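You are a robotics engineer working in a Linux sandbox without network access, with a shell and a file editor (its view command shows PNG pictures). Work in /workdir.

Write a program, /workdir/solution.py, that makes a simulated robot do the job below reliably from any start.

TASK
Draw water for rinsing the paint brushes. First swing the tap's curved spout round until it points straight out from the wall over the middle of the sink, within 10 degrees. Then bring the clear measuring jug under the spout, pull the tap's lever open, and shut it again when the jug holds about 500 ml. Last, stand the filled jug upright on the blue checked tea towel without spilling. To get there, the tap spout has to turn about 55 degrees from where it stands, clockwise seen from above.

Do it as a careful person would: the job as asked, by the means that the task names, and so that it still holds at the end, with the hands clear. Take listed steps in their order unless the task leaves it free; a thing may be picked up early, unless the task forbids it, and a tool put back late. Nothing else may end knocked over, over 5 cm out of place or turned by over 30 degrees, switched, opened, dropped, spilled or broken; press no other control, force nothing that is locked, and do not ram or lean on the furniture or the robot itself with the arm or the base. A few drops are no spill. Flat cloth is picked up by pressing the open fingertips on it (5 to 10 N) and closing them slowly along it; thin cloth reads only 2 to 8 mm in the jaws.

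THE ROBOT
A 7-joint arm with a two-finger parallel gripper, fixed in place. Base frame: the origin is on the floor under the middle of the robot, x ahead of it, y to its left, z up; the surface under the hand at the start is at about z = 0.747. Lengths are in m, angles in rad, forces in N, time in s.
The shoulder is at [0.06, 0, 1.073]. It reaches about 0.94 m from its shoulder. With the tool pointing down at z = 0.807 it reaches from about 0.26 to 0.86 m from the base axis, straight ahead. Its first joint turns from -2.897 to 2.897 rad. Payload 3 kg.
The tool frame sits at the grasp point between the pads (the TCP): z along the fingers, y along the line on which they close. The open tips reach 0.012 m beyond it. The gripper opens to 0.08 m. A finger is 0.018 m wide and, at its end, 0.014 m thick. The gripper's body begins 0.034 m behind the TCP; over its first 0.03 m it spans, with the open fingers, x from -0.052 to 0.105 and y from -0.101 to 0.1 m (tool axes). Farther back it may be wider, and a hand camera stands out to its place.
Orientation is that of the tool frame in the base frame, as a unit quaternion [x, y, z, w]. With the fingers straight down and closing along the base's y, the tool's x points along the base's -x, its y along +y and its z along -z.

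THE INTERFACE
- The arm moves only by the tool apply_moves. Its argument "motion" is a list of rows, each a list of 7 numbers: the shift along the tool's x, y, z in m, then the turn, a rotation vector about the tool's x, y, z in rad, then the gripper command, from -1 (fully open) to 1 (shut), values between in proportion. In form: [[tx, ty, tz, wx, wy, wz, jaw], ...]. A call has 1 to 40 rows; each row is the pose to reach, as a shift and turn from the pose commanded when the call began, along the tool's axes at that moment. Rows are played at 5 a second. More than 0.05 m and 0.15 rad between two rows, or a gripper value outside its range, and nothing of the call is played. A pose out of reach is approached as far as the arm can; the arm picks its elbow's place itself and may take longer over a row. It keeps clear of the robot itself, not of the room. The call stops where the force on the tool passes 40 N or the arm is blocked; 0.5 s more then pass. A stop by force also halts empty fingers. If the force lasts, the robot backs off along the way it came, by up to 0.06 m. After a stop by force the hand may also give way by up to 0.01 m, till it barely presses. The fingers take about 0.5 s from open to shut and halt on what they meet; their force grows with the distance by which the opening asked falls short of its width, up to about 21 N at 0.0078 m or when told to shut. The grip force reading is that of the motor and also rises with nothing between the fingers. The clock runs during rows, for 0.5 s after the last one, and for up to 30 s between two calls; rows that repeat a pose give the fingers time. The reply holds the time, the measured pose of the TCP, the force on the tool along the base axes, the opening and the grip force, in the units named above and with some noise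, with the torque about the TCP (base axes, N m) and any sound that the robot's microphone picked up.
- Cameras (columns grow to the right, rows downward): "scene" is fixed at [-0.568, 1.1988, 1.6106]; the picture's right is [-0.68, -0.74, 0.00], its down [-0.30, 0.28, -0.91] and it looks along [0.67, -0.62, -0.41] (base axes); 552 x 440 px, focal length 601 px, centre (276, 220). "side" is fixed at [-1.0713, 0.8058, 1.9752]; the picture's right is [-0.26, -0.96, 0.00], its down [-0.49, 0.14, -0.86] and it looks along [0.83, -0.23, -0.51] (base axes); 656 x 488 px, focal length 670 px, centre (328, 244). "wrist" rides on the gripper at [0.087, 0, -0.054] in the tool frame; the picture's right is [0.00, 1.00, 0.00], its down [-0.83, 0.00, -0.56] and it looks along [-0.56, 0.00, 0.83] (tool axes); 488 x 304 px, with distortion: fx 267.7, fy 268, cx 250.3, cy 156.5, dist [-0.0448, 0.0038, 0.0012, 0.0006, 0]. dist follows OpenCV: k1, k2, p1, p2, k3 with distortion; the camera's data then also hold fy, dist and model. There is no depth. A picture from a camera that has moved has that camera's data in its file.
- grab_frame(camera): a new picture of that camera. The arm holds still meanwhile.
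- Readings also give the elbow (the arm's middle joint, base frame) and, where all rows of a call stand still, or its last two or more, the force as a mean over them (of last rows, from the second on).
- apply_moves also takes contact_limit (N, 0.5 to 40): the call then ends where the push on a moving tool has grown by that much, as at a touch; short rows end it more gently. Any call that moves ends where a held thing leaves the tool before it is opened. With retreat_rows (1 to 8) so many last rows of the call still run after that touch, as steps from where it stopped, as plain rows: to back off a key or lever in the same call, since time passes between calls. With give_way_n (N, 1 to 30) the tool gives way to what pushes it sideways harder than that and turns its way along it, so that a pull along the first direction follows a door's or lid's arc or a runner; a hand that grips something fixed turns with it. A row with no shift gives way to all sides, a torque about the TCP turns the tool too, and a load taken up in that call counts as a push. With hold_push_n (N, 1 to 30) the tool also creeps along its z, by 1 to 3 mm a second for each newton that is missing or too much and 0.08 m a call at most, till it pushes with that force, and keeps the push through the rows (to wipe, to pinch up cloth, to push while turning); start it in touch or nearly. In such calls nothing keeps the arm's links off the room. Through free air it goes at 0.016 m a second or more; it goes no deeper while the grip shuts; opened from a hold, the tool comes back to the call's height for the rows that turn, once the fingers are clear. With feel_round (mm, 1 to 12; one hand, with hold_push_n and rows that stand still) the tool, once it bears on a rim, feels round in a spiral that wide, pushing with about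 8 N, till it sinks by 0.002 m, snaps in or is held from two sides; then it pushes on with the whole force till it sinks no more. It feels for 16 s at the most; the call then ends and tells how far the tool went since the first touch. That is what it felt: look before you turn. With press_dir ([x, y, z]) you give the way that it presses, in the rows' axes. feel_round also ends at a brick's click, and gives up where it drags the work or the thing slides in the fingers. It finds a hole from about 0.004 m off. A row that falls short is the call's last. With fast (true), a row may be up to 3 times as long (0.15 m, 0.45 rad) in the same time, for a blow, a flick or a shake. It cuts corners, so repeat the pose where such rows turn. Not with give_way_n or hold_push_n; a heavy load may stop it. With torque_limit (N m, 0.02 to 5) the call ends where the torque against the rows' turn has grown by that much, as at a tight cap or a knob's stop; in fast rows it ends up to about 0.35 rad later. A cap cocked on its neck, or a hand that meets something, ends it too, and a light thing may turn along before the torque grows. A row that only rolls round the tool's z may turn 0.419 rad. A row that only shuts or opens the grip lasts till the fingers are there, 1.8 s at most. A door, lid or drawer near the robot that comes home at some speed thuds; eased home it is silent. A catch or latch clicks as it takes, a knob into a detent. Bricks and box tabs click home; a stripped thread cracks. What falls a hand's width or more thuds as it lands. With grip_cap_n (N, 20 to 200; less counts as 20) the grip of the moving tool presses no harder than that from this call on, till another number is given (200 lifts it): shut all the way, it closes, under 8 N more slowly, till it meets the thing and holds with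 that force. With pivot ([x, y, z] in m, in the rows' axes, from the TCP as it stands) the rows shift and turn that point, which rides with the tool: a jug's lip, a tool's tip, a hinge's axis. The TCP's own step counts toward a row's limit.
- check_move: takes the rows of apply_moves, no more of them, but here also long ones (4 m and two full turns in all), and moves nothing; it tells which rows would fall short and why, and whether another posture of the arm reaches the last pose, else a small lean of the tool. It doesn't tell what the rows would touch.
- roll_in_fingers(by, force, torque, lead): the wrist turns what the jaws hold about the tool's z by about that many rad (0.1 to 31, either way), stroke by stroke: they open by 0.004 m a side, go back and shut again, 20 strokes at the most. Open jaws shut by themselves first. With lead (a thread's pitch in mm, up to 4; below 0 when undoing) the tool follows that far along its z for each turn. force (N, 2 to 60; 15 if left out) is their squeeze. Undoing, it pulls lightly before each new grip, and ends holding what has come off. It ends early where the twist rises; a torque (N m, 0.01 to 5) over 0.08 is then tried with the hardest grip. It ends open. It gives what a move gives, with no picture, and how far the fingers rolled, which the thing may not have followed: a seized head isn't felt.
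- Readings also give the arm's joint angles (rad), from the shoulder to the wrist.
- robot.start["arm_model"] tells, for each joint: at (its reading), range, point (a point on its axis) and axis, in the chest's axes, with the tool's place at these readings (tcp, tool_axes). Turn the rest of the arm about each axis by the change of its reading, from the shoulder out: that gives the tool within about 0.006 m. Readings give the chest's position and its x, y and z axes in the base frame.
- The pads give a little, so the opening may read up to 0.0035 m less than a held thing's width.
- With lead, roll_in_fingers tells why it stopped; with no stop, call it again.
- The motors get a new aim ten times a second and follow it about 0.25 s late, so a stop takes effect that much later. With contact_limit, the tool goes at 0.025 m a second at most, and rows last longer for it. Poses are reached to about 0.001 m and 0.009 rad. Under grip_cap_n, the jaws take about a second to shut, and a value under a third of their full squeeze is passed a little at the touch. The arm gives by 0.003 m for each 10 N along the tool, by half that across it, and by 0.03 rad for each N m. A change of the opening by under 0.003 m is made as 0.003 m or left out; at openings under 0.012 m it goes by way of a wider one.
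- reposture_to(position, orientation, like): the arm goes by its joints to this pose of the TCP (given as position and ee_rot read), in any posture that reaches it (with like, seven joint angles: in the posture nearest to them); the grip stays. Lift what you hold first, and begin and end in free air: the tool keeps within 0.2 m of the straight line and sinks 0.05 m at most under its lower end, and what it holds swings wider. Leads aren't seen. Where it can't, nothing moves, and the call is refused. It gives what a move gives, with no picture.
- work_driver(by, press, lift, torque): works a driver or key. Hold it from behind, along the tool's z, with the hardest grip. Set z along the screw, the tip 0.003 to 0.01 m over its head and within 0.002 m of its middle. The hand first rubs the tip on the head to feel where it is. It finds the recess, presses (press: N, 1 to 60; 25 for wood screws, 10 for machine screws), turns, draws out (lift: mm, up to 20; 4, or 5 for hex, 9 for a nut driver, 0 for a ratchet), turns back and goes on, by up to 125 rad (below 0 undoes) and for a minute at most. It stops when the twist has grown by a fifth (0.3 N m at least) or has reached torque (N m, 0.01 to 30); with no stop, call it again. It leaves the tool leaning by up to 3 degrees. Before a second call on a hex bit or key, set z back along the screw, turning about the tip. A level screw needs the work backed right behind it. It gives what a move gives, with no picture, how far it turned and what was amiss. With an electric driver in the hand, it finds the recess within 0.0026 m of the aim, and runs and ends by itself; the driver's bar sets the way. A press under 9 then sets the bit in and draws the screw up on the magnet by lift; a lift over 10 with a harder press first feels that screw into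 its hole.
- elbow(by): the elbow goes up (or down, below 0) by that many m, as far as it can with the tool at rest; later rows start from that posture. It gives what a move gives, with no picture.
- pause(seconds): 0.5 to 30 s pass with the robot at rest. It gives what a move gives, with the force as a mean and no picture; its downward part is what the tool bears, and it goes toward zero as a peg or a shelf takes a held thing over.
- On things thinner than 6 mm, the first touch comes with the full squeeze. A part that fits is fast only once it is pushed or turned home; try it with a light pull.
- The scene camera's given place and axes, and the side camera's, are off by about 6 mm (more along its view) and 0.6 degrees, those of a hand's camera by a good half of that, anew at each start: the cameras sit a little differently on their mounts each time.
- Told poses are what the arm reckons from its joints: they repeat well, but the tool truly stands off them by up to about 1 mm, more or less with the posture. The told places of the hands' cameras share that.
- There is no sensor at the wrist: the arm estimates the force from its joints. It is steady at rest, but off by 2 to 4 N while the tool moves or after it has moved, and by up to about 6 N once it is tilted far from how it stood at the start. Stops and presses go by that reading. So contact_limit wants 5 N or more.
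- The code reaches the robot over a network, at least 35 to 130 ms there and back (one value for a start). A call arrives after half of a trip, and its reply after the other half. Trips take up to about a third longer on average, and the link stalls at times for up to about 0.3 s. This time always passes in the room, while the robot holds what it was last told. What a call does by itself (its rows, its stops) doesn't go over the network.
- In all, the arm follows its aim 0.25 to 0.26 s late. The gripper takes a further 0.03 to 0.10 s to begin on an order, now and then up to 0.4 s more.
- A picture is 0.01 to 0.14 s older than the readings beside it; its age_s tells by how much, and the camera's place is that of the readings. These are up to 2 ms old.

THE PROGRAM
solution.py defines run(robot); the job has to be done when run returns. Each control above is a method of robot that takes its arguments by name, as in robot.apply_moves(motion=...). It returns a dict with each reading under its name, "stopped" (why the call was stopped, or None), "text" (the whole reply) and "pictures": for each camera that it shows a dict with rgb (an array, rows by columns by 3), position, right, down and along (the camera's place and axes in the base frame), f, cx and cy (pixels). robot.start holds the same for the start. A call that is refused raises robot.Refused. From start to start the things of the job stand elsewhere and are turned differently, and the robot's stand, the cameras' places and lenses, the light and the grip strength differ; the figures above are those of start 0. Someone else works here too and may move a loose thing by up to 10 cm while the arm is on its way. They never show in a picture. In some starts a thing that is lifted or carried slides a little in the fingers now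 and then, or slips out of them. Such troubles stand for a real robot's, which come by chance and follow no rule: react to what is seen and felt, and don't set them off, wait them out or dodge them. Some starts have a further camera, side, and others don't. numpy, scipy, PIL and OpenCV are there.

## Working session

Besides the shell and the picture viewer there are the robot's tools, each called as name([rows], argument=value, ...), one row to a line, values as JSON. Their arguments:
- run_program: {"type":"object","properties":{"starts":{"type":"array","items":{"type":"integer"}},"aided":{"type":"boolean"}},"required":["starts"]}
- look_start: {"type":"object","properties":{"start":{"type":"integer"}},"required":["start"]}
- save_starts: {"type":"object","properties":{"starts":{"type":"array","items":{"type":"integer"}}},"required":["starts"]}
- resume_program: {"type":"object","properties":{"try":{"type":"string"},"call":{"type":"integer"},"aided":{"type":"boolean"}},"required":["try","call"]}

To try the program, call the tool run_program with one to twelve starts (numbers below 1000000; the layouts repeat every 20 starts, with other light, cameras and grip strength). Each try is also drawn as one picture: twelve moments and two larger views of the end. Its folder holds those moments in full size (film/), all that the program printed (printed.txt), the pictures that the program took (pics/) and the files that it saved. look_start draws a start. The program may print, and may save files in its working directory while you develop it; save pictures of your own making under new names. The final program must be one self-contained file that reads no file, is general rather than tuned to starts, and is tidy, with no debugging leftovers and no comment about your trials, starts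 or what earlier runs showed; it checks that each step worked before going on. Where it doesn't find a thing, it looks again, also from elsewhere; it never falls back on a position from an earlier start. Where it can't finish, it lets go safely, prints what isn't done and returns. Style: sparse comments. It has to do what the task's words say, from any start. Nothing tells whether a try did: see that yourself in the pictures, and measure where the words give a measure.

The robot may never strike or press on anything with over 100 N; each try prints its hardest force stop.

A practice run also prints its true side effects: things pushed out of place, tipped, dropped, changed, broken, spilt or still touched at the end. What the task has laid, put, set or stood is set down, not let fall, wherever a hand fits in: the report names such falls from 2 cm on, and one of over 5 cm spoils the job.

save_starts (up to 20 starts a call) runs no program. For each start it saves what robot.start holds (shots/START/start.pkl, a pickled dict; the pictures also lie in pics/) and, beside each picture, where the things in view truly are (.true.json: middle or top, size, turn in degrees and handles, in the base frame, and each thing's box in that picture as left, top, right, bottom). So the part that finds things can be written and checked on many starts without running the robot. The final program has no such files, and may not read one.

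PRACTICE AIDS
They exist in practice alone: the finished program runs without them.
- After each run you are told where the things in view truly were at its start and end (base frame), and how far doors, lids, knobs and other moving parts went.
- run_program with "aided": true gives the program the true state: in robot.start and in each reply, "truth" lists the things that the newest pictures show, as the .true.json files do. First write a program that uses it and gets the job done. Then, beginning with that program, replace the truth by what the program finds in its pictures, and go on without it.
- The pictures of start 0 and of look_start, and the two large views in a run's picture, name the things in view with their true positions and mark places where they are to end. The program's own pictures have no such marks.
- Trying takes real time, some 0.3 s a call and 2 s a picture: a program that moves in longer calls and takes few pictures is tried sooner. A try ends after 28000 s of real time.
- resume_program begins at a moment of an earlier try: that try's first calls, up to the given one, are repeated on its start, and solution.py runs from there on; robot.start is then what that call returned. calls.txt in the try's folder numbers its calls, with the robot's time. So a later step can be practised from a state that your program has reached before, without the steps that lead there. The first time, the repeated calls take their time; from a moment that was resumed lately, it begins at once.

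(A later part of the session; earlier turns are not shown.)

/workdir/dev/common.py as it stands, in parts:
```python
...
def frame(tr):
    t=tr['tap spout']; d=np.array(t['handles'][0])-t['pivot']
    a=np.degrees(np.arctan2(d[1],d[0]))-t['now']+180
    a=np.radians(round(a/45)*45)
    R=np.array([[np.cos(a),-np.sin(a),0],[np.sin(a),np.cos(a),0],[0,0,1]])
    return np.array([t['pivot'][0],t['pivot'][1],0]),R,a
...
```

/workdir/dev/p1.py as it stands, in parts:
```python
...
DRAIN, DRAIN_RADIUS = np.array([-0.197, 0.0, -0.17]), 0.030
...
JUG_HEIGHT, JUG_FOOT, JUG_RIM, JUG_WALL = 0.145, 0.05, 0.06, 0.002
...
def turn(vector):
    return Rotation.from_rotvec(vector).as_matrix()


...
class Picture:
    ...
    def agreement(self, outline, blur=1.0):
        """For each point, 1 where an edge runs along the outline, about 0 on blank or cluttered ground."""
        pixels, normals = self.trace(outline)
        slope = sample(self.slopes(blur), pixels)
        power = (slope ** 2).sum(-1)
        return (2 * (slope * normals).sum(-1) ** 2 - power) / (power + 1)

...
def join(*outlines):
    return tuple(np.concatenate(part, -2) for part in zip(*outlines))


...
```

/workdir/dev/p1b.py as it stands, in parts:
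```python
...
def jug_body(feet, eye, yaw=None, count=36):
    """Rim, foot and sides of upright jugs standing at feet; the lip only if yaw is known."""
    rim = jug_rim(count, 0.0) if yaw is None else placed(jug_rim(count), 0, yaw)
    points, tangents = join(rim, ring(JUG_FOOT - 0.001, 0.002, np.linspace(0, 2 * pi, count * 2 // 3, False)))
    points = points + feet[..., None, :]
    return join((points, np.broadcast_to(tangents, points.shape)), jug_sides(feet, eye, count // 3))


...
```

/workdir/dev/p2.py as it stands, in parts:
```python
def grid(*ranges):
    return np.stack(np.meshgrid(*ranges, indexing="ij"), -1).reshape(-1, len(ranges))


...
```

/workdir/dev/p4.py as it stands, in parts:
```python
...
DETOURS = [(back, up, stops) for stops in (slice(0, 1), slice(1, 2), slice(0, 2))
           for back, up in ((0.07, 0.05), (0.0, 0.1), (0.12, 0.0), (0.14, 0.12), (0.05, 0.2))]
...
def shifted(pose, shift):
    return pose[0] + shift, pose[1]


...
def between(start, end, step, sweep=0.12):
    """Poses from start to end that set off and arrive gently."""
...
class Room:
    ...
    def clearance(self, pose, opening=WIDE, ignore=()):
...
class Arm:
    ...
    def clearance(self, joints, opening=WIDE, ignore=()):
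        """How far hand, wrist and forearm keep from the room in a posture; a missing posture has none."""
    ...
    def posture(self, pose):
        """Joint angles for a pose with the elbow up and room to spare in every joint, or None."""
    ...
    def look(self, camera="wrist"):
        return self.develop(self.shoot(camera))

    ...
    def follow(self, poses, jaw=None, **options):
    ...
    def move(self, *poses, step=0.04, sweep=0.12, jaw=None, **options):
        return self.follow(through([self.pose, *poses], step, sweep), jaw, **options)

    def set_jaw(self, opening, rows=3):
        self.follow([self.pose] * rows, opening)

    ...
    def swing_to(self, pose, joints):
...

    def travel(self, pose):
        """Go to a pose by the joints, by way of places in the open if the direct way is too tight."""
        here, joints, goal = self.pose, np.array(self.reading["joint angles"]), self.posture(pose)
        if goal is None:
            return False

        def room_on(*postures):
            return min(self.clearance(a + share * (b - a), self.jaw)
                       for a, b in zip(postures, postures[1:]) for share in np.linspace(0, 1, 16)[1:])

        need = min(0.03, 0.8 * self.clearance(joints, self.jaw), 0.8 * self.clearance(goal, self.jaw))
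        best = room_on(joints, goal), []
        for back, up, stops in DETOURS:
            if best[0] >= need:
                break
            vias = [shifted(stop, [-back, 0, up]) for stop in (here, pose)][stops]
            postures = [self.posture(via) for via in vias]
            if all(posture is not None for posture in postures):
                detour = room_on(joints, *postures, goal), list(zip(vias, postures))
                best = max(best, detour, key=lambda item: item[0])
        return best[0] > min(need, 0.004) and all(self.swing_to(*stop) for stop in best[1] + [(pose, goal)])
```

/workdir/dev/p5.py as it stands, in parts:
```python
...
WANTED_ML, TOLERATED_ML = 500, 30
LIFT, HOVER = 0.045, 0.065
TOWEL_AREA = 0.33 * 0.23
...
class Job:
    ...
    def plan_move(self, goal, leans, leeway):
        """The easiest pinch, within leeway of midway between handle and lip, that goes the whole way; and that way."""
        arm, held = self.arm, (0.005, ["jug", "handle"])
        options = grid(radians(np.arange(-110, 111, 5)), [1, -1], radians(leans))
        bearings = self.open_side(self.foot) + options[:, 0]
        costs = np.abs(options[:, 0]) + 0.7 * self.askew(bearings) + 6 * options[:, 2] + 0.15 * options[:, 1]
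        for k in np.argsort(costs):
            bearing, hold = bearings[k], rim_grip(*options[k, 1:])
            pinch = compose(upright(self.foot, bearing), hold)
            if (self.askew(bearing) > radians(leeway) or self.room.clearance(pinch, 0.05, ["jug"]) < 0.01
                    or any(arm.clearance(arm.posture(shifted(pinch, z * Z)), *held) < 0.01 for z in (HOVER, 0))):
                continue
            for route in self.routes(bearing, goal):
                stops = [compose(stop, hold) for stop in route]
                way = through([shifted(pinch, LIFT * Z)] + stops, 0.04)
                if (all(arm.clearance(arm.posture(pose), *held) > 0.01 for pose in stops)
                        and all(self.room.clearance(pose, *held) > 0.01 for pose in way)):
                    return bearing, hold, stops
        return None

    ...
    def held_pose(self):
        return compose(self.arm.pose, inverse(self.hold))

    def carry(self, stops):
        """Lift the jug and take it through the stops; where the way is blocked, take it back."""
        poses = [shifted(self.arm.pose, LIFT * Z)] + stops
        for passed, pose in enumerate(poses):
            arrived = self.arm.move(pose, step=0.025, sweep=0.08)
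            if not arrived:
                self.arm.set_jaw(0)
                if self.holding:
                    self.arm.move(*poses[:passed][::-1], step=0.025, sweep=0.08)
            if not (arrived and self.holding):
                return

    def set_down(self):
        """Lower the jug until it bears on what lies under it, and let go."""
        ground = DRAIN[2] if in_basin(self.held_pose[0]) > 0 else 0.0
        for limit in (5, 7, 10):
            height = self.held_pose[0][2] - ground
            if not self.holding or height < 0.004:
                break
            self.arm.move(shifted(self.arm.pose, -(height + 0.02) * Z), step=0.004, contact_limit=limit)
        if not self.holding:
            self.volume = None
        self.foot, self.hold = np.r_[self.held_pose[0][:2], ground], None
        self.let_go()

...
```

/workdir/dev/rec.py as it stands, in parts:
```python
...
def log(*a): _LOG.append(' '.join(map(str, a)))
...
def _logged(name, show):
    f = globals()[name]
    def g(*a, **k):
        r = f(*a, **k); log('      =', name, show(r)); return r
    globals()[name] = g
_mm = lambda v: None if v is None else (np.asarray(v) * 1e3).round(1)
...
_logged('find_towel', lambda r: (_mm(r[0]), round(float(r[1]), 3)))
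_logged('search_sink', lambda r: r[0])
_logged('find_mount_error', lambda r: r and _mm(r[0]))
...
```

resume_program(try="022_start119", call=115, aided=true)

```text
start 119: the program ran to its end; ended at 221 s after 26 calls; force stops 1, the hardest at 40 N; side effects: jug is still touched; picture: runs/027_start119/film.png
truly, at the start (base frame, m): tap spout middle [0.67, 0.438, 1.182], turned to 55.0 degrees (shut 0.0, open 60.0); measuring jug middle [0.372, 0.743, 0.982], turned 126.0 degrees; tea towel middle [0.021, 0.655, 0.913], its own corners [[0.22, 0.692, 0.911], [0.215, 0.694, 0.913], [0.211, 0.689, 0.914], [0.208, 0.686, 0.916]], 26% lying open
truly, at the end (base frame, m): tap spout middle [0.602, 0.459, 1.182], turned to 0.9 degrees (shut 0.0, open 60.0); measuring jug middle [0.518, 0.386, 0.813], turned 101.0 degrees; tea towel middle [0.021, 0.655, 0.913], its own corners [[0.22, 0.692, 0.911], [0.215, 0.694, 0.913], [0.211, 0.689, 0.914], [0.208, 0.686, 0.916]], 26% lying open; tap lever middle [0.698, 0.473, 0.982], turned to -0.0 degrees (shut 0.0, open 40.0); plug middle [0.518, 0.645, 0.926], turned -45.0 degrees
truly, parts that move: tap spout turns from 0 (shut) to 60 (open) degrees: 55 at the start, 0.9 to 55 on the way, 0.9 at the end; tap lever turns from 0 (shut) to 40 (open) degrees: -0 at the start, -0 to -0 on the way, -0 at the end
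start 172.9 0.8585 [1.0, 0.6, 0.4] 0.003 26.7 None ([0.74, 0.885], 0)
slow 174.1 0.8649 [-0.6, 0.1, -10.7] 0.003 27.2 None ([0.745, 0.892], 1)
slow 175.2 0.8739 [0.5, -0.4, -8.7] 0.003 26.5 None ([0.755, 0.901], 0)
slow 176.4 0.8825 [0.9, -1.7, -8.1] 0.003 27.0 None ([0.763, 0.909], 0)
slow 177.6 0.8905 [0.5, 1.1, -8.9] 0.003 26.7 None ([0.771, 0.917], 0)
slow 178.8 0.8984 [1.1, 0.0, -9.2] 0.003 26.9 None ([0.779, 0.925], 0)
down 181.5 0.8586 [0.5, 0.7, -6.0] 0.003 27.1 None ([0.74, 0.886], 0)
open 182.9 0.8585 [-0.1, -2.1, -0.5] 0.04 0.0 None ([0.74, 0.885], 0)
shut 184.7 0.8582 [-0.1, -1.9, -0.2] 0.003 27.4 None ([0.74, 0.885], 0)
lift 185.8 0.903 [1.1, 0.5, -9.4] 0.003 27.1 None ([0.782, 0.93], 1)
hold 188.4 0.9036 [1.5, 0.9, -7.8] 0.003 27.3 None ([0.785, 0.93], 0)
down 191.2 0.8584 [0.2, -0.9, -6.1] 0.003 26.9 None ([0.74, 0.885], 0)
open 192.6 0.8586 [1.6, 0.2, -0.5] 0.04 0.2 None ([0.74, 0.885], 0)
shut 194.3 0.8585 [1.5, -0.1, -0.3] 0.003 26.9 None ([0.74, 0.885], 0)
lift 195.6 0.9018 [0.8, -0.3, -6.5] 0.003 26.6 None ([0.744, 0.902], 4)
hold 198.2 0.9036 [1.4, -0.2, -8.8] 0.0041 27.4 None ([0.734, 0.906], 9)
down 200.8 0.8852 [2.1, 0.4, -2.0] 0.003 27.4 stopped in row 11: the force on the tool passed its limit at 40 N (the readings are from after the stop); the commanded pose is now the measured one ([0.74, 0.885], 0)
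open 202.6 0.8852 [2.1, 0.7, -0.1] 0.04 0.1 None ([0.74, 0.885], 0)
shut 204.5 0.8852 [2.3, 1.2, 0.0] 0.003 27.3 None ([0.74, 0.885], 0)
lift 205.7 0.9292 [1.7, 0.5, -8.0] 0.0037 26.9 None ([0.77, 0.932], 5)
hold 208.2 0.929 [2.4, 0.0, -8.7] 0.0037 27.2 None ([0.771, 0.931], 5)
down 211.0 0.8854 [0.1, -1.4, -2.6] 0.003 27.3 None ([0.74, 0.885], 0)
open 212.4 0.8844 [0.4, -0.9, -0.6] 0.04 0.1 None ([0.74, 0.885], 0)
shut 214.2 0.8844 [1.0, 0.3, -0.1] 0.003 27.3 None ([0.74, 0.885], 0)
lift 215.5 0.9288 [0.1, -1.8, -7.9] 0.0033 27.1 None ([0.775, 0.931], 3)
hold 218.1 0.929 [-0.1, -0.9, -7.6] 0.0033 26.7 None ([0.776, 0.931], 3)
down 220.8 0.8851 [1.4, 0.3, -5.6] 0.003 27.2 None ([0.74, 0.886], 0)
```

```bash
cd /workdir; cat > solution.py <<'E'
import numpy as np
from scipy.spatial.transform import Rotation
def jug(r):
    T = r.get('truth'); T = T['things'] if isinstance(T, dict) else T
    J = [t for t in (T or []) if t['name'] == 'measuring jug']
    return J and (J[0]['foot_top_z'], J[0]['tilt'])
def run(robot):
    r = robot.start
    R = Rotation.from_quat(r['ee_rot']).as_matrix()
    p0 = np.array(r['position'])
    up = np.array([0, 0, 1.]) @ R
    def go(zs, jaw, **k):
        return robot.apply_moves(motion=[list(up * z) + [0, 0, 0, jaw] for z in zs], **k)
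    for k in range(16):
        zs = (.0094, .0356, .045) if k % 2 else np.linspace(0, .045, 16)[1:]
        a = go(zs, 1); b = go([0] * 15, 1)
        print('fast' if k % 2 else 'slow', a['clock'], jug(a), jug(b), b['position'][2], b['opening'])
        r = go(np.linspace(0, -.046, 16)[1:], 1, contact_limit=9)
        r = go([0, 0, 0], 0)
        d = (p0 - r['position']) @ R
        r = robot.apply_moves(motion=[list(d * s) + [0, 0, 0, 0] for s in (.3, .6, 1, 1)])
        go([0] * 5, 1)
E
```

```text
(no output)
```

resume_program(try="022_start119", call=115, aided=true)

```text
start 119: the program ran to its end; ended at 398 s after 96 calls; force stops 0; side effects: jug is still touched; picture: runs/028_start119/film.png
truly, at the start (base frame, m): tap spout middle [0.67, 0.438, 1.182], turned to 55.0 degrees (shut 0.0, open 60.0); measuring jug middle [0.372, 0.743, 0.982], turned 126.0 degrees; tea towel middle [0.021, 0.655, 0.913], its own corners [[0.22, 0.692, 0.911], [0.215, 0.694, 0.913], [0.211, 0.689, 0.914], [0.208, 0.686, 0.916]], 26% lying open
truly, at the end (base frame, m): tap spout middle [0.602, 0.459, 1.182], turned to 0.9 degrees (shut 0.0, open 60.0); measuring jug middle [0.516, 0.383, 0.812], turned 101.0 degrees; tea towel middle [0.021, 0.655, 0.913], its own corners [[0.22, 0.692, 0.911], [0.215, 0.694, 0.913], [0.211, 0.689, 0.914], [0.208, 0.686, 0.916]], 26% lying open; tap lever middle [0.698, 0.473, 0.982], turned to -0.0 degrees (shut 0.0, open 40.0); plug middle [0.518, 0.645, 0.926], turned -45.0 degrees
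truly, parts that move: tap spout turns from 0 (shut) to 60 (open) degrees: 55 at the start, 0.9 to 55 on the way, 0.9 at the end; tap lever turns from 0 (shut) to 40 (open) degrees: -0 at the start, -0 to -0 on the way, -0 at the end
slow 176.5 ([0.758, 0.908], 1) ([0.758, 0.908], 1) 0.9029 0.003
fast 188.2 ([0.782, 0.93], 1) ([0.784, 0.93], 0) 0.9038 0.003
slow 203.8 ([0.783, 0.93], 0) ([0.783, 0.93], 0) 0.9031 0.003
fast 217.2 ([0.784, 0.93], 0) ([0.785, 0.93], 0) 0.9016 0.003
slow 232.4 ([0.764, 0.911], 0) ([0.764, 0.911], 0) 0.9027 0.003
fast 244.5 ([0.782, 0.93], 1) ([0.784, 0.93], 0) 0.9038 0.003
slow 260.0 ([0.784, 0.93], 0) ([0.784, 0.93], 0) 0.9031 0.003
fast 273.1 ([0.783, 0.93], 0) ([0.784, 0.931], 0) 0.9039 0.003
slow 288.3 ([0.784, 0.93], 0) ([0.784, 0.93], 0) 0.9028 0.003
fast 301.1 ([0.782, 0.93], 1) ([0.784, 0.929], 0) 0.9033 0.003
slow 317.1 ([0.785, 0.93], 0) ([0.784, 0.93], 0) 0.9021 0.003
fast 330.2 ([0.784, 0.931], 0) ([0.785, 0.93], 0) 0.9035 0.003
slow 345.4 ([0.785, 0.93], 0) ([0.785, 0.93], 0) 0.9029 0.003
fast 358.4 ([0.783, 0.931], 1) ([0.784, 0.93], 0) 0.9033 0.003
slow 373.6 ([0.784, 0.93], 0) ([0.784, 0.93], 0) 0.9031 0.003
fast 386.4 ([0.783, 0.93], 1) ([0.784, 0.93], 0) 0.9032 0.003
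```

```bash
cd /workdir/runs; python3 - <<'E'
import glob,re
for f in sorted(glob.glob('*/log.txt')):
    out=[];cur=[]
    for l in open(f):
        m=re.match(r'#\d+ [\d.]+ carry apply p\[\s*(-?\d+)\s+(-?\d+)\s+(-?\d+)\].*JUG \[\s*(-?\d+)\s+(-?\d+)\s+(-?\d+)\] yaw -?\d+ tilt (\d+)',l)
        if m: cur.append('%d%s'%(int(m[3])-int(m[6]), '/%s'%m[7] if int(m[7])>2 else ''))
        elif cur: out.append(' '.join(cur)); cur=[]
    v=[[int(x.split('/')[0]) for x in o.split()] for o in out]
    if any(max(a)>124 for a in v): print(f[:-8],' | '.join(out))
print(len(glob.glob('*/log.txt')))
E
cat ../dev/p1.py
```

```text
012_start10 128 129 | 118 119 119 119 118 | 118 118 | 119 118 118 118 117
013_start18 129 128 128 128 128 | 120 125 124 129 128
013_start23 129/6 126 127 126 126 | 119 117 117 118 118
014_start28 133 133 | 119 119 119 119 119 | 120 120 120 119 120
015_start1 117 116 116 363/84 372/86
015_start14 118 119 118 118 118 | 120 119 120 120 153 151 | 162/12
015_start6 119 117 119 351/28 324 | 118 118 | 118 118 119 118 118
015_start7 116 117 116 116 117 | 119 118 119 119 153 151 | 159/7 | 120 119
016_start30 126 126 | 116 116 116 116 116 | 120 119 118 119 119
016_start31 118 118 119 125/4 125/4 125/4 | 121 119 119 119 119
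016_start37 116 115 116 116 116 116 | 129/3 129/3 | 118 118 118 118 118
016_start40 122 123 123 122 122 122 | 117 117 | 118 117 131 131 130
017_start16 117 116 123/3 123/3 129/6 128/6 | 129/3 131/4 | 121 120 123 123 123
017_start30 126 127 | 116 117 116 116 116 | 119 119 119 118 118
018_start30 127 140/4
018_start32 119 119 119 119 120 | 122 121 120 120 120 164 164 | 121 120 120 121 121 | 122 121 121 121 121
018_start33 120 121 121 121 121 121 | 166 | 121 121 121 121 119
018_start35 119 118 118 118 118 119 | 133 133 | 119 119 119 118 119
018_start38 119 119 118 118 117 118 | 119 162 162 | 121 120 120 120 119
018_start39 138 138 172 172 | 116 116 116 116 116 | 121 120 119 119 119
020_start30 135 137 | 119 119 119 119 118 | 118 119 118 119 119
020_start32 118 117 118 118 118 | 141/3 140/3 | 122 120 121 120 121
020_start33 119 119 119 119 120 119 | 177 177 | 121 119 | 120 118 119 118 119
020_start39 118 119 119 120 120 119 | 137 135 | 121 120 120 120 121
52
"""Draw about 500 ml of water into the measuring jug and stand the jug on the tea towel.

Planning is done in the bench frame: origin on the worktop under the tap's axis,
x toward the wall, y to the left, z up. A pose is a pair (position, rotation matrix).
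"""
from contextlib import suppress

import cv2
import numpy as np
from numpy import cos, pi, radians, sin
from numpy.linalg import norm
from scipy.optimize import least_squares
from scipy.spatial.transform import Rotation
from scipy.stats import theilslopes

X, Y, Z = np.eye(3)

# Shapes of the fittings, the jug and the hand, in metres.
WORKTOP_HEIGHT = 0.91
WALL_X, FRONT_X = 0.07, -0.555
SINK_EDGE = (-0.459, 0.050, 0.268, 0.015)  # near x, far x, half width, corner radius
BASIN_EDGE = (-0.419, -0.052, 0.230, 0.045)
DRAIN, DRAIN_RADIUS = np.array([-0.197, 0.0, -0.17]), 0.030
SPOUT_BEND, SPOUT_RISE, OUTLET_Z, SPOUT_RADIUS = 0.095, 0.257, 0.21, 0.011
LEVER_HUB, LEVER_GRIP, LEVER_RADIUS = np.array([0.0, -0.058, 0.052]), np.array([0.0, -0.065, 0.138]), 0.005
JUG_HEIGHT, JUG_FOOT, JUG_RIM, JUG_WALL = 0.145, 0.05, 0.06, 0.002
SCALE_Z, SCALE_ML = (0.003, 0.0355, 0.0665, 0.094, 0.12), (0, 250, 500, 750, 1000)
PAD_SIDE, PAD_THICK, PAD_TIP, PAD_ROOT = 0.009, 0.009, 0.0088, -0.009
CAMERA_AT, CAMERA_DIP = np.array([0.087, 0.0, -0.054]), radians(55.8)
PADS_IN_CAMERA = np.array([0.0, 0.03, 0.096])
HANDLE = ((0.062, 0.131), (0.08, 0.131), (0.093, 0.125), (0.0995, 0.11), (0.0995, 0.085),
          (0.0985, 0.06), (0.0965, 0.035))


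def level_dir(angle):
    return np.stack([cos(angle), sin(angle), np.zeros_like(angle)], -1)


def bearing_of(vector):
    return np.arctan2(vector[..., 1], vector[..., 0])


def turn(vector):
    return Rotation.from_rotvec(vector).as_matrix()


def turn_vector(rotation):
    return Rotation.from_matrix(rotation).as_rotvec()


def wrap(angle):
    return (angle + pi) % (2 * pi) - pi


def unit(v):
    return v / (norm(v, axis=-1, keepdims=True) + 1e-12)


# ---------------------------------------------------------------- pictures

def sample(image, pixels):
    """Bilinear values of an image at pixel positions of any shape."""
    flat = np.clip(pixels.reshape(-1, 2) - 0.5, -9, 9999).astype(np.float32)
    grid = np.pad(flat, ((0, -len(flat) % 512), (0, 0))).reshape(-1, 512, 2)
    values = cv2.remap(image, grid, None, cv2.INTER_LINEAR)
    return values.reshape(grid.size // 2, -1)[:len(flat)].reshape(pixels.shape[:-1] + image.shape[2:])


class Picture:
    """A picture with its camera model and its brightness slopes."""

    def __init__(self, raw):
        self.rgb = np.asarray(raw["rgb"], np.float32)
        self.eye = np.array(raw["position"], float)
        self.axes = Rotation.from_matrix(np.array([raw["right"], raw["down"], raw["along"]]).T).as_matrix()
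        self.focal = np.array([raw["f"], raw.get("fy", raw["f"])])
        self.centre = np.array([raw["cx"], raw["cy"]])
        self.lens = raw.get("dist", np.zeros(5))
        self.free = np.zeros(self.rgb.shape[:2], np.float32)
        self.free[3:-3, 3:-3] = 1
        self.grey = self.rgb.mean(2)
        blue = np.log(cv2.GaussianBlur(self.rgb, (0, 0), 0.8) + 5) @ [-1, 0, 1]
        self.blue = np.float32(blue - np.median(blue))
        self._slopes = {}

    def move(self, shift, rotation):
        self.eye, self.axes = shift + rotation @ self.eye, rotation @ self.axes
        return self

    def pixel(self, points):
        return self.pixel_of_ray((points - self.eye) @ self.axes)

    def pixel_of_ray(self, ray):
        depth = np.maximum(ray[..., 2], 1e-3)
        x, y = np.clip(ray[..., 0] / depth, -2, 2), np.clip(ray[..., 1] / depth, -2, 2)
        k1, k2, p1, p2, k3 = self.lens
        r2 = x * x + y * y
        gain = 1 + r2 * (k1 + r2 * (k2 + r2 * k3)) + 1e3 * (ray[..., 2] < 1e-3)
        flat = np.stack([x * gain + 2 * p1 * x * y + p2 * (r2 + 2 * x * x),
                         y * gain + 2 * p2 * x * y + p1 * (r2 + 2 * y * y)], -1)
        return self.centre + self.focal * flat

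    def slopes(self, blur):
        """The brightness gradient in units of the picture's own grain."""
        if blur not in self._slopes:
            smooth = cv2.GaussianBlur(self.grey, (0, 0), blur)
            slope = np.dstack(np.gradient(smooth)[::-1])
            grain = 2.5 * np.percentile(norm(slope, axis=2), 30) + 0.15
            self._slopes[blur] = (slope / grain * self.free[..., None]).astype(np.float32)
        return self._slopes[blur]

    def trace(self, outline):
        """Pixels and unit normals of an outline, given as points and tangents."""
        points, tangents = outline
        pixels = self.pixel(points)
        along = unit(self.pixel(points + 1e-3 * tangents) - pixels)
        return pixels, along[..., ::-1] * [1, -1]

    def agreement(self, outline, blur=1.0):
        """For each point, 1 where an edge runs along the outline, about 0 on blank or cluttered ground."""
        pixels, normals = self.trace(outline)
        slope = sample(self.slopes(blur), pixels)
        power = (slope ** 2).sum(-1)
        return (2 * (slope * normals).sum(-1) ** 2 - power) / (power + 1)

    def snap(self, outline, reach):
        """The nearest clear edge across each outline point: pixels, normals and weights."""
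        pixels, normals = self.trace(outline)
        steps = np.arange(-reach, reach + 0.01, 0.25)
        slope = sample(self.slopes(0.8), pixels[:, None] + steps[:, None] * normals[:, None])
        across = np.abs((slope * normals[:, None]).sum(-1))
        clean = np.maximum(0, 2 * across ** 2 - (slope ** 2).sum(-1))
        best = np.argmax(clean ** 0.25 * np.exp(-0.5 * (steps / reach) ** 2), 1)
        rows = np.arange(len(best))
        weight = clean[rows, best] / ((slope[rows, best] ** 2).sum(-1) + 1) * (np.abs(steps[best]) < reach)
        return pixels + steps[best, None] * normals, normals, weight


def fit(pictures, outline_of, guess, spread, reaches):
    """Parameters near the guess for which outline_of(parameters, picture) lies on the pictures' edges."""
    guess = params = np.array(guess, float)
    for reach in reaches:
        edges = [picture.snap(outline_of(params, picture), reach) for picture in pictures]

        def misfit(p):
            gaps = [((picture.pixel(outline_of(p, picture)[0]) - pixels) * normals).sum(1) * weight
                    for picture, (pixels, normals, weight) in zip(pictures, edges)]
            return np.concatenate(gaps + [(p - guess) / spread])

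        params = least_squares(misfit, params, x_scale=spread, loss="cauchy", f_scale=reach / 3, max_nfev=12).x
    return params


# ---------------------------------------------------------------- outlines

def join(*outlines):
    return tuple(np.concatenate(part, -2) for part in zip(*outlines))


def placed(outline, shift, yaw=0.0):
    rotation = turn(yaw * Z)
    return outline[0] @ rotation.T + shift, outline[1] @ rotation.T


def segment(start, end, count):
    start, end = np.array(start, float), np.array(end, float)
    share = (np.arange(count)[:, None] + 0.5) / count
    return start + share * (end - start), np.tile(unit(end - start), (count, 1))


def ring(radius, z, angles):
    return radius * level_dir(angles) + z * Z, level_dir(angles + pi / 2)


def rounded_box(near, far, half, corner, z, gap):
    corners = [(far, half), (near, half), (near, -half), (far, -half)]
    parts = []
    for k, (a, b) in enumerate(zip(corners, corners[1:] + corners[:1])):
        a, b = np.array([*a, z]), np.array([*b, z])
        along = unit(b - a)
        parts.append(segment(a + corner * along, b - corner * along, int(norm(b - a) / gap)))
        middle = a + corner * (along + np.cross(Z, along))
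        parts.append(placed(ring(corner, 0, pi / 2 * (k + np.array([0.25, 0.75]))), middle))
    return join(*parts)


def sink_outline(gap):
    return join(rounded_box(*SINK_EDGE, 0.001, gap), rounded_box(*BASIN_EDGE, 0.001, gap))
```

```bash
cd /workdir/dev; cat p1b.py p2.py; sed -n '/^def find_jug/,/^def find_towel/p' p3.py; grep -n "^def " p3.py
```

```text
def tube(line, eye, radius, radius_y=None):
    """Both silhouettes of a tube along a polyline; with radius_y it is oval and lies in the x-z plane."""
    points, tangents = (line[1:] + line[:-1]) / 2, unit(np.diff(line, axis=0))
    out = unit(np.cross(tangents, points - eye))
    half = np.array([radius, radius_y or radius, radius])
    out = half * unit(half * out)
    return join((points + out, tangents), (points - out, tangents))


def spout_point(swing, bend):
    """A point on the spout's middle line; bend runs from 0 above the outlet to pi at the riser."""
    return (SPOUT_BEND * (1 + cos(bend)))[..., None] * level_dir(pi + swing) \
        + (SPOUT_RISE + SPOUT_BEND * sin(bend))[..., None] * Z


def spout_line(swing):
    arc = spout_point(swing, np.linspace(0, pi, 26))
    return np.vstack([np.linspace(arc[0] + (OUTLET_Z - SPOUT_RISE) * Z, arc[0], 5)[:-1], arc,
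                      np.linspace(arc[-1], 0.1 * Z, 14)[1:]])


def lever_line(tilt):
    rod = np.linspace(0.25, 1.25, 12)[:, None] * (LEVER_GRIP - LEVER_HUB)
    return LEVER_HUB + rod @ turn(-tilt * Y).T


def jug_radius(z):
    return JUG_FOOT + (JUG_RIM - JUG_FOOT) * z / JUG_HEIGHT


def jug_sides(feet, eye, count):
    offset = eye - feet
    bearing, distance = bearing_of(offset)[..., None], norm(offset[..., :2], axis=-1, keepdims=True)
    spread = np.arccos(np.minimum(1, jug_radius(offset[..., 2:]) / (distance + 1e-9)))
    z = np.tile(np.linspace(0.015, JUG_HEIGHT - 0.01, count), 2)
    out = level_dir(bearing + spread * np.repeat([1, -1], count))
    return (feet[..., None, :] + jug_radius(z)[:, None] * out + z[:, None] * Z,
            Z + (JUG_RIM - JUG_FOOT) / JUG_HEIGHT * out)


def jug_rim(count, lip=1.0):
    angles = np.linspace(0, 2 * pi, count + 1) + [[0], [0.01]]
    points = (JUG_RIM - 0.0005 + lip * 0.0095 * np.exp(-((angles - pi) / 0.37) ** 2))[..., None] * level_dir(angles)
    return points[0, 1:] + JUG_HEIGHT * Z, unit(points[1, 1:] - points[0, 1:])


def jug_body(feet, eye, yaw=None, count=36):
    """Rim, foot and sides of upright jugs standing at feet; the lip only if yaw is known."""
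    rim = jug_rim(count, 0.0) if yaw is None else placed(jug_rim(count), 0, yaw)
    points, tangents = join(rim, ring(JUG_FOOT - 0.001, 0.002, np.linspace(0, 2 * pi, count * 2 // 3, False)))
    points = points + feet[..., None, :]
    return join((points, np.broadcast_to(tangents, points.shape)), jug_sides(feet, eye, count // 3))


def jug_handle(foot, yaw, eye):
    knots = np.array(HANDLE)
    share = np.linspace(0, len(knots) - 1, 22)
    line = np.stack([np.interp(share, range(len(knots)), knots[:, 0]), 0 * share,
                     np.interp(share, range(len(knots)), knots[:, 1])], -1)
    return placed(tube(line, (eye - foot) @ turn(yaw * Z), 0.0048, 0.01), foot, yaw)


def grid(*ranges):
    return np.stack(np.meshgrid(*ranges, indexing="ij"), -1).reshape(-1, len(ranges))


def mask_fingers(picture, pose, opening):
    for side in (-1, 1):
        for (y0, y1), (z0, z1) in (((-0.002, 0.016), (-0.011, 0.0105)), ((0.002, 0.029), (-0.04, -0.009))):
            box = grid([-0.012, 0.012], side * (opening / 2 + np.array([y0, y1])), [z0, z1])
            hull = cv2.convexHull(np.int32(picture.pixel(pose[0] + box @ pose[1].T)))
            cv2.fillConvexPoly(picture.free, hull, 0)


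# ---------------------------------------------------------------- finding things

def find_mount_error(raw, pose, opening):
    """How the hand camera truly sits, as a shift and turn in its own axes, from where it sees the finger pads."""
    picture = Picture(raw)
    back = opening / 2 + PAD_THICK
    edges, inward = [], []
    for side in (-1, 1):
        edges += [segment([PAD_SIDE, side * (back - 0.0015), PAD_TIP], [PAD_SIDE, side * (back - 0.007), PAD_TIP], 8),
                  segment([PAD_SIDE, side * back, PAD_TIP - 0.002], [PAD_SIDE, side * back, PAD_ROOT + 0.002], 12)]
        inward += [-Z] * 8 + [-side * Y] * 12
    points, tangents = join(*edges)
    to_camera = pose[1].T @ picture.axes
    points = points @ to_camera + (pose[0] - picture.eye) @ picture.axes
    tangents, inward = tangents @ to_camera, 0.0007 * np.array(inward) @ to_camera
    picture.eye, picture.axes = np.zeros(3), np.eye(3)

    across = np.arange(-0.0098, 0.01, 0.0007)
    shifts = grid(across, across, across[::2])
    light = np.log(picture.grey + 8)
    inside, outside = (sample(light, picture.pixel(points + shifts[:, None] + k * inward)) for k in (1, -1))
    contrast = np.minimum(outside - inside, 1.0).mean(1)
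    if contrast.max() < 0.4:
        return None
    found = fit([picture], lambda p, _: (points @ turn(p[3:]).T + p[:3], tangents),
                [*shifts[contrast.argmax()], 0, 0, 0], np.array([0.003] * 3 + [0.002] * 3), (3, 2))
    return found[:3], turn(found[3:])


def search_sink(pictures):
    """The sink's place and heading in the base frame, roughly, with a score."""
    cell, span = 0.006, 1.5
    axis = np.arange(-span, span, cell)
    ground = grid(axis, axis, [WORKTOP_HEIGHT]).reshape(len(axis), len(axis), 3)
    field = 0
    for picture in pictures:
        pixels = picture.pixel(ground)
        flat = cv2.GaussianBlur(sample(np.log(cv2.GaussianBlur(picture.grey, (0, 0), 1) + 10), pixels), (0, 0), 0.8)
        dx, dy = np.gradient(flat)
        seen = cv2.erode(sample(picture.free, pixels), np.ones((5, 5))) / (dx * dx + dy * dy + 0.02 ** 2)
        field = field + np.dstack([(dx * dx - dy * dy) * seen, 2 * dx * dy * seen])
    field = np.fft.rfft2(cv2.GaussianBlur(field, (0, 0), 1.2), axes=(0, 1))
    outline, best = sink_outline(0.006), (-1, None, None)
    for yaw in radians(np.arange(-180, 180, 2.0)):
        points, tangents = placed(outline, 0, yaw)
        stamp = np.zeros((len(axis), len(axis), 2), np.float32)
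        tx, ty = tangents[:, 0], tangents[:, 1]
        stamp[tuple(np.round(-points[:, :2] / cell).astype(int).T)] = np.stack([ty * ty - tx * tx, -2 * tx * ty], -1)
        score = np.fft.irfft2((field * np.fft.rfft2(stamp, axes=(0, 1))).sum(2)) / len(points)
        score[ground @ level_dir(yaw) < -FRONT_X] = 0  # the robot stands in front of the worktop
        peak = np.unravel_index(score.argmax(), score.shape)
        best = max(best, (score[peak], ground[peak], yaw), key=lambda item: item[0])
    return best
def find_jug(picture, near=None, radius=0.13):
    """The jug's foot and how well it matches, round a place or anywhere on the bench."""
    if near is None:
        step, feet = 0.006, standing_places(np.arange(FRONT_X, WALL_X, 0.006), np.arange(-0.9, 0.9, 0.006))
    else:
        step = 0.003
        feet = standing_places(*(c + np.arange(-radius, radius + 1e-6, step) for c in near[:2]))
    best = (None, -1.0)
    if not len(feet):
        return best
    rough = np.concatenate([jug_match(picture, part, 24, 1.4) for part in np.array_split(feet, len(feet) // 3000 + 1)])
    for _ in range(6):
        steps = np.linspace(-step, step, 7)
        close = feet[rough.argmax()] + grid(steps, steps, [-0.003, 0, 0.003, 0.006])
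        scores = jug_match(picture, close)
        best = max(best, (close[scores.argmax()], scores.max()), key=lambda item: item[1])
        rough[norm(feet - feet[rough.argmax()], axis=1) < 0.015] = -9
    return best


def find_handle(pictures, foot):
    """The direction of the jug's handle, from the handle itself, the lip and the red scale."""
    yaws = radians(np.arange(0, 360, 2.0))
    scores = np.zeros(len(yaws))
    marks = grid(radians(np.arange(-86, -70, 2.0)), SCALE_Z[1:])
    marks = jug_radius(marks[:, 1:]) * level_dir(marks[:, 0]) + marks[:, 1:] * Z
    for picture in pictures:
        red = cv2.GaussianBlur((picture.rgb[..., 0] - picture.rgb[..., 1]) / (picture.grey + 20), (0, 0), 1)
        red = np.clip((red - cv2.blur(red, (15, 15))) / 0.06, 0, 1) * picture.free
        for k, yaw in enumerate(yaws):
            scores[k] += picture.agreement(jug_handle(foot, yaw, picture.eye)).mean()
            scores[k] += 2 * picture.agreement(placed(jug_rim(90), foot, yaw)).mean()
            scores[k] += 0.5 * sample(red, picture.pixel(foot + marks @ turn(yaw * Z).T)).mean()
    return yaws[scores.argmax()]


def fit_jug(picture, foot, yaw):
    return fit([picture], lambda p, _: jug_body(p, picture.eye, yaw, 72), foot, np.full(3, 0.003), (3, 2))


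def find_towel(picture):
3:def tube_match(picture, line, radius, margin):
9:def find_swing(pictures):
17:def tipped_about_pads(outline, picture, tip):
24:def fit_bench(pictures, swing=None):
50:def find_lever(picture):
57:def in_basin(points):
62:def standing_places(xs, ys):
71:def jug_match(picture, feet, count=48, blur=1.0):
79:def find_jug(picture, near=None, radius=0.13):
99:def find_handle(pictures, foot):
115:def fit_jug(picture, foot, yaw):
119:def find_towel(picture):
136:def find_bottle(pictures):
149:def find_volume(picture, foot):
```

```bash
cd /workdir/dev; sed -n 57,78p p3.py; cat t9.py; cat dv.py | head -60; cat sm.py; python3 - <<'E'
import re
p=open('p3.py').read()
p=p.replace('''def find_towel(picture):''','''def find_sag(picture, frame, pinch):
    """How far a held jug's foot hangs below the frame in which it was pinched, after sliding and tipping."""
    slides, tips = np.arange(-0.003, 0.035, 0.0015), radians(grid(np.arange(-8, 9, 2.0), np.arange(-10, 2, 1.5), [0]))
    turns = np.swapaxes(frame[1] @ turn(tips), 1, 2)
    points, tangents = jug_body(np.zeros(3), (picture.eye - frame[0]) @ frame[1], count=60)
    points = frame[0] + frame[1] @ pinch + (points - pinch - slides[:, None, None, None] * Z) @ turns
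    scores = picture.agreement((points, tangents @ turns), 1.5).mean(-1)
    slide, tip = np.unravel_index(scores.argmax(), scores.shape)
    return slides[slide] - JUG_RIM * tips[tip, 1], scores.max()


def find_towel(picture):''')
open('p3.py','w').write(p)

p=open('p4.py').read()
i=p.index('    def travel(self, pose):')
p=p[:i]+'''    def find_way(self, pose, goal):
        """Poses and postures that lead to a goal, by way of places in the open if the direct way is too tight."""
        here, joints = self.pose, np.array(self.reading["joint angles"])

        def room_on(*postures):
            return min(self.clearance(a + share * (b - a), self.jaw)
                       for a, b in zip(postures, postures[1:]) for share in np.linspace(0, 1, 16)[1:])

        need = min(0.03, 0.8 * self.clearance(joints, self.jaw), 0.8 * self.clearance(goal, self.jaw))
        best = room_on(joints, goal), []
        for back, up, stops in DETOURS:
            if best[0] >= need:
                break
            vias = [shifted(stop, [-back, 0, up]) for stop in (here, pose)][stops]
            postures = [self.posture(via) for via in vias]
            if all(posture is not None for posture in postures):
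                detour = room_on(joints, *postures, goal), list(zip(vias, postures))
                best = max(best, detour, key=lambda item: item[0])
        return best[1] + [(pose, goal)] if best[0] > min(need, 0.004) else None

    def rise(self):
        """Take a low hand straight out into the open."""
        for back, up in ((0.08, 0.2), (0.0, 0.2), (0.15, 0.08)):
            way = between(self.pose, shifted(self.pose, [-back, 0, up]), 0.04)
            if self.pose[0][2] < 0.2 and all(self.room.clearance(pose, self.jaw) > 0.004 for pose in way):
                self.follow(way)
                return True
        return False

    def travel(self, pose):
        """Go to a pose by the joints."""
        goal = self.posture(pose)
        if goal is None:
            return False
        way = self.find_way(pose, goal) or self.rise() and self.find_way(pose, goal)
        return bool(way) and all(self.swing_to(*stop) for stop in way)
'''
open('p4.py','w').write(p)

p=open('p5.py').read()
p=p.replace('''                if (all(arm.clearance(arm.posture(pose), *held) > 0.01 for pose in stops)
                        and all(self.room.clearance(pose, *held) > 0.01 for pose in way)):
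''','''                if (all(self.room.clearance(pose, *held) > 0.01 for pose in way)
                        and all(arm.clearance(arm.posture(pose), *held) > 0.01 for pose in stops + way[::2])):
''')
old=p[p.index('    def carry(self, stops):'):p.index('    def set_down(self):')]
new='''    def carry(self, stops):
        """Lift the jug and take it through the stops, as much higher as it has slid in the fingers.

        It ends early, for a new grip, where a jug that has slid far can be lowered, or after going back from an obstacle.
        """
        arm, sag = self.arm, 0.0
        poses = [shifted(arm.pose, LIFT * Z)] + stops
        for passed, pose in enumerate(poses):
            arrived = arm.move(shifted(pose, sag * Z), step=0.025, sweep=0.08)
            if not arrived:
                arm.set_jaw(0)
                if self.holding:
                    arm.move(*[shifted(stop, sag * Z) for stop in poses[:passed][::-1]], step=0.025, sweep=0.08)
            if not (arrived and self.holding):
                return
            sag = max(0.0, find_sag(arm.look(), self.held_pose, self.hold[0])[0])
            if sag > SAG_LIMIT and (passed == 0 or self.held_pose[0][2] < DRAIN[2] / 2):
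                return

'''
p=p.replace(old,new)
p=p.replace("LIFT, HOVER = 0.045, 0.065","LIFT, HOVER, SAG_LIMIT = 0.045, 0.065, 0.014")
open('p5.py','w').write(p)
p=open('rec.py').read()
p=p.replace("_logged('search_sink'","_logged('find_sag', lambda r: _mm(r))\n_logged('search_sink'")
open('rec.py','w').write(p)
open('inj4.py','w').write('''
# fault injection: shallow grips that stand for slides
_J4 = Job
class Job(_J4):
    def __init__(s, robot):
        super().__init__(robot); s.rng = np.random.default_rng(int(robot.start['pictures']['wrist']['rgb'].sum())); s.last = 0
    def take_jug(s, bearing, hold):
        d = 0 if s.last else s.rng.choice([.008, .012, .018, .026, .029]); s.last = d > .01
        d = min(d, JUG_HEIGHT + .002 - hold[0][2]); log('SHALLOW', _mm(d))
        ok = super().take_jug(bearing, shifted(hold, d * Z))
        if ok: s.hold = hold
        return ok
''')
E
sh mk.sh "rec.py inj4.py"
```

```text
def in_basin(points):
    near, far, half, _ = BASIN_EDGE
    return np.minimum(np.minimum(points[..., 0] - near, far - points[..., 0]), half - np.abs(points[..., 1]))


def standing_places(xs, ys):
    """Places in that range where the jug can stand, on the worktop or on the basin's floor."""
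    feet = grid(xs, ys, [0.0])
    inside = in_basin(feet)
    feet[inside > 0, 2] = DRAIN[2]
    on_bench = (feet[:, 0] > FRONT_X) & (feet[:, 0] < WALL_X - JUG_FOOT)
    return feet[on_bench & ((inside > JUG_FOOT - 0.005) | (inside < 0))]


def jug_match(picture, feet, count=48, blur=1.0):
    """Edges along the jug's outline count for it; the towel's full blue inside, which it would veil, counts against."""
    outline = jug_body(feet, picture.eye, count=count)
    inside = 0.75 * outline[0][..., ::2, :] + 0.25 * (feet[..., None, :] + 0.07 * Z)
    bare_towel = sample(picture.blue, picture.pixel(inside)) > 0.6
    return picture.agreement(outline, blur).mean(-1) - 0.8 * bare_towel.mean(-1)


from dv import *
class Rb:
    Refused=Exception
def setup(s):
    st,tr=load(s); o,R,a=frame(tr); rb=Rb(); rb.start=st; J=Job(rb); A=J.arm; A.correct(o+.91*Z,a)
    J.swing=0.; J.room.put_spout(0.)
    J.foot,J.yaw=true_jug({'truth':list(tr.values())},o,R); J.room.put_jug(J.foot,J.yaw)
    J.room.put("bottle", np.array([-.07,.62,0]) + np.linspace(0.03, 0.23, 8)[:, None] * Z, 0.06)
    return J,A
if __name__=='__main__':
    J,A=setup(16); print(A.shoulder,A.low,A.high); print(A.posture(spout_grip(radians(55))), A.posture(backed(spout_grip(radians(55)),.04)))
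    J,A=setup(10); print(A.shoulder,J.foot,np.degrees(J.yaw))
    facing=np.arctan2(*(A.shoulder-J.foot)[1::-1])
    for side in (1,-1):
      for lean in (0,10,20,28,35,45):
        row=''
        for d in range(-100,101,5):
            b=facing+radians(d); p=compose(upright(J.foot,b),rim_grip(side,radians(lean)))
            c='.' if A.posture(p) is None else 'h' if A.posture(shifted(p,HOVER*Z)) is None else 'c' if J.room.clearance(p,.05,['jug'])<.005 else 'O'
            row+=c if abs(abs(wrap(b-J.yaw))-pi/2)<radians(48) else {'.':' ','h':'-','c':'-','O':'o'}[c]
        print(side,'%2d'%lean,row)
from common import *
exec(''.join(open(f).read() for f in ['p1.py','p1b.py','p2.py','p3.py','p4.py','p5.py']))
def shots(n):
    d=sorted(glob.glob(f'../runs/{n:03d}_*'))[0]; return pickle.load(open(d+'/shots.pkl','rb'))
def things(p): return {t['name']:t for t in p['truth']}
def pose_of(p): return np.array(p['tcp']),Rotation.from_quat(p['rot']).as_matrix()
def bench_pic(p,err,o,R,opening=.08):
    P=Picture(p); P.axes=P.axes@err[1].T; P.eye=P.eye-P.axes@err[0]; mask_fingers(P,pose_of(p),opening)
    return P.move(-R.T@(o+.91*Z),R.T)
def true_jug(p,o,R):
    J=things(p)['measuring jug']; y=radians(J['yaw']); c=np.array(J['centre'])-.0175*level_dir(y); c[2]=J['foot_top_z'][0]
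    return (c-o-.91*Z)@R, y-np.arctan2(R[1,0],R[0,0])
def draw(P,outs,z=3,box=None,gain=1.4):
    im=cv2.resize(np.clip(P.rgb*gain*(.7+.3*P.free[...,None]),0,255).astype(np.uint8),None,fx=z,fy=z,interpolation=cv2.INTER_CUBIC)
    allq=[]
    for o in outs:
        for q in P.pixel(o[0]).reshape(-1,2)*z: allq.append(q); cv2.circle(im,(int(q[0]*8-4),int(q[1]*8-4)),10,(255,0,0),-1,cv2.LINE_AA,3)
    if box:
        q=np.array(allq); lo=np.maximum(q.min(0)-box,0).astype(int); hi=(q.max(0)+box).astype(int); im=im[lo[1]:hi[1],lo[0]:hi[0]]
    return np.ascontiguousarray(im[::-1,::-1])
DBG=[]
def dev(p):
    P=Picture(p); M=p['mount']; P.axes=P.axes@M[1].T; P.eye=P.eye-P.axes@M[0]; mask_fingers(P,pose_of(p),p['opening'])
    return P.move(-p['origin']@p['basis'],p['basis'].T)
def tjug(p): 
    B=p['basis']; return true_jug(p,p['origin']-.91*Z,B)
def shots2(n,s): return pickle.load(open(f'../runs/{n:03d}_start{s}/shots.pkl','rb'))
import sys,re,glob,numpy as np
for d in sorted(glob.glob('../runs/%03d_start*'%int(sys.argv[1])),key=lambda d:int(d.split('start')[1])):
    L=open(d+'/log.txt').read().split('\n'); last=None; ev=[]; tilt=0; lev=set()
    for l in L:
        m=re.search(r'JUG \[([^\]]*)\] yaw (\S+) tilt (\S+)',l)
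        if m:
            p=np.array(m[1].split(),float); tilt=max(tilt,float(m[3]))
            if last is not None and np.linalg.norm(p-last)>12 and not re.search('carry|set_down',l): ev.append('MOVED@%s(%s)%s'%(l.split()[0],(l.split()[3] if ' pic ' in l else l.split()[2]).split('/')[-1],(p-last).astype(int)))
            last=p
        if 'STOP' in l and not re.search('set_down|shut_lever',l): ev.append('STOP@'+' '.join(l.split()[:3])+l[l.index('STOP')+4:][:70])
        if 'TXT' in l or 'REFUSED' in l: ev.append(l.split()[0]+l[l.index('TXT' if 'TXT' in l else 'REFUSED'):][:90])
    T='\n'.join(L)
    mj=[float(x) for x in re.findall(r'= find_jug .*, ([-0-9.]+)\)',T)]
    print(d[8:],'grips',len(re.findall(r'let_go apply.*op79|let_go apply.*op80',T)),'tilt',tilt,'minmatch',sorted(mj)[:2],'vol',re.findall(r'find_volume (\d+)',T)[-2:],L[-2],*ev,sep=' ')
```

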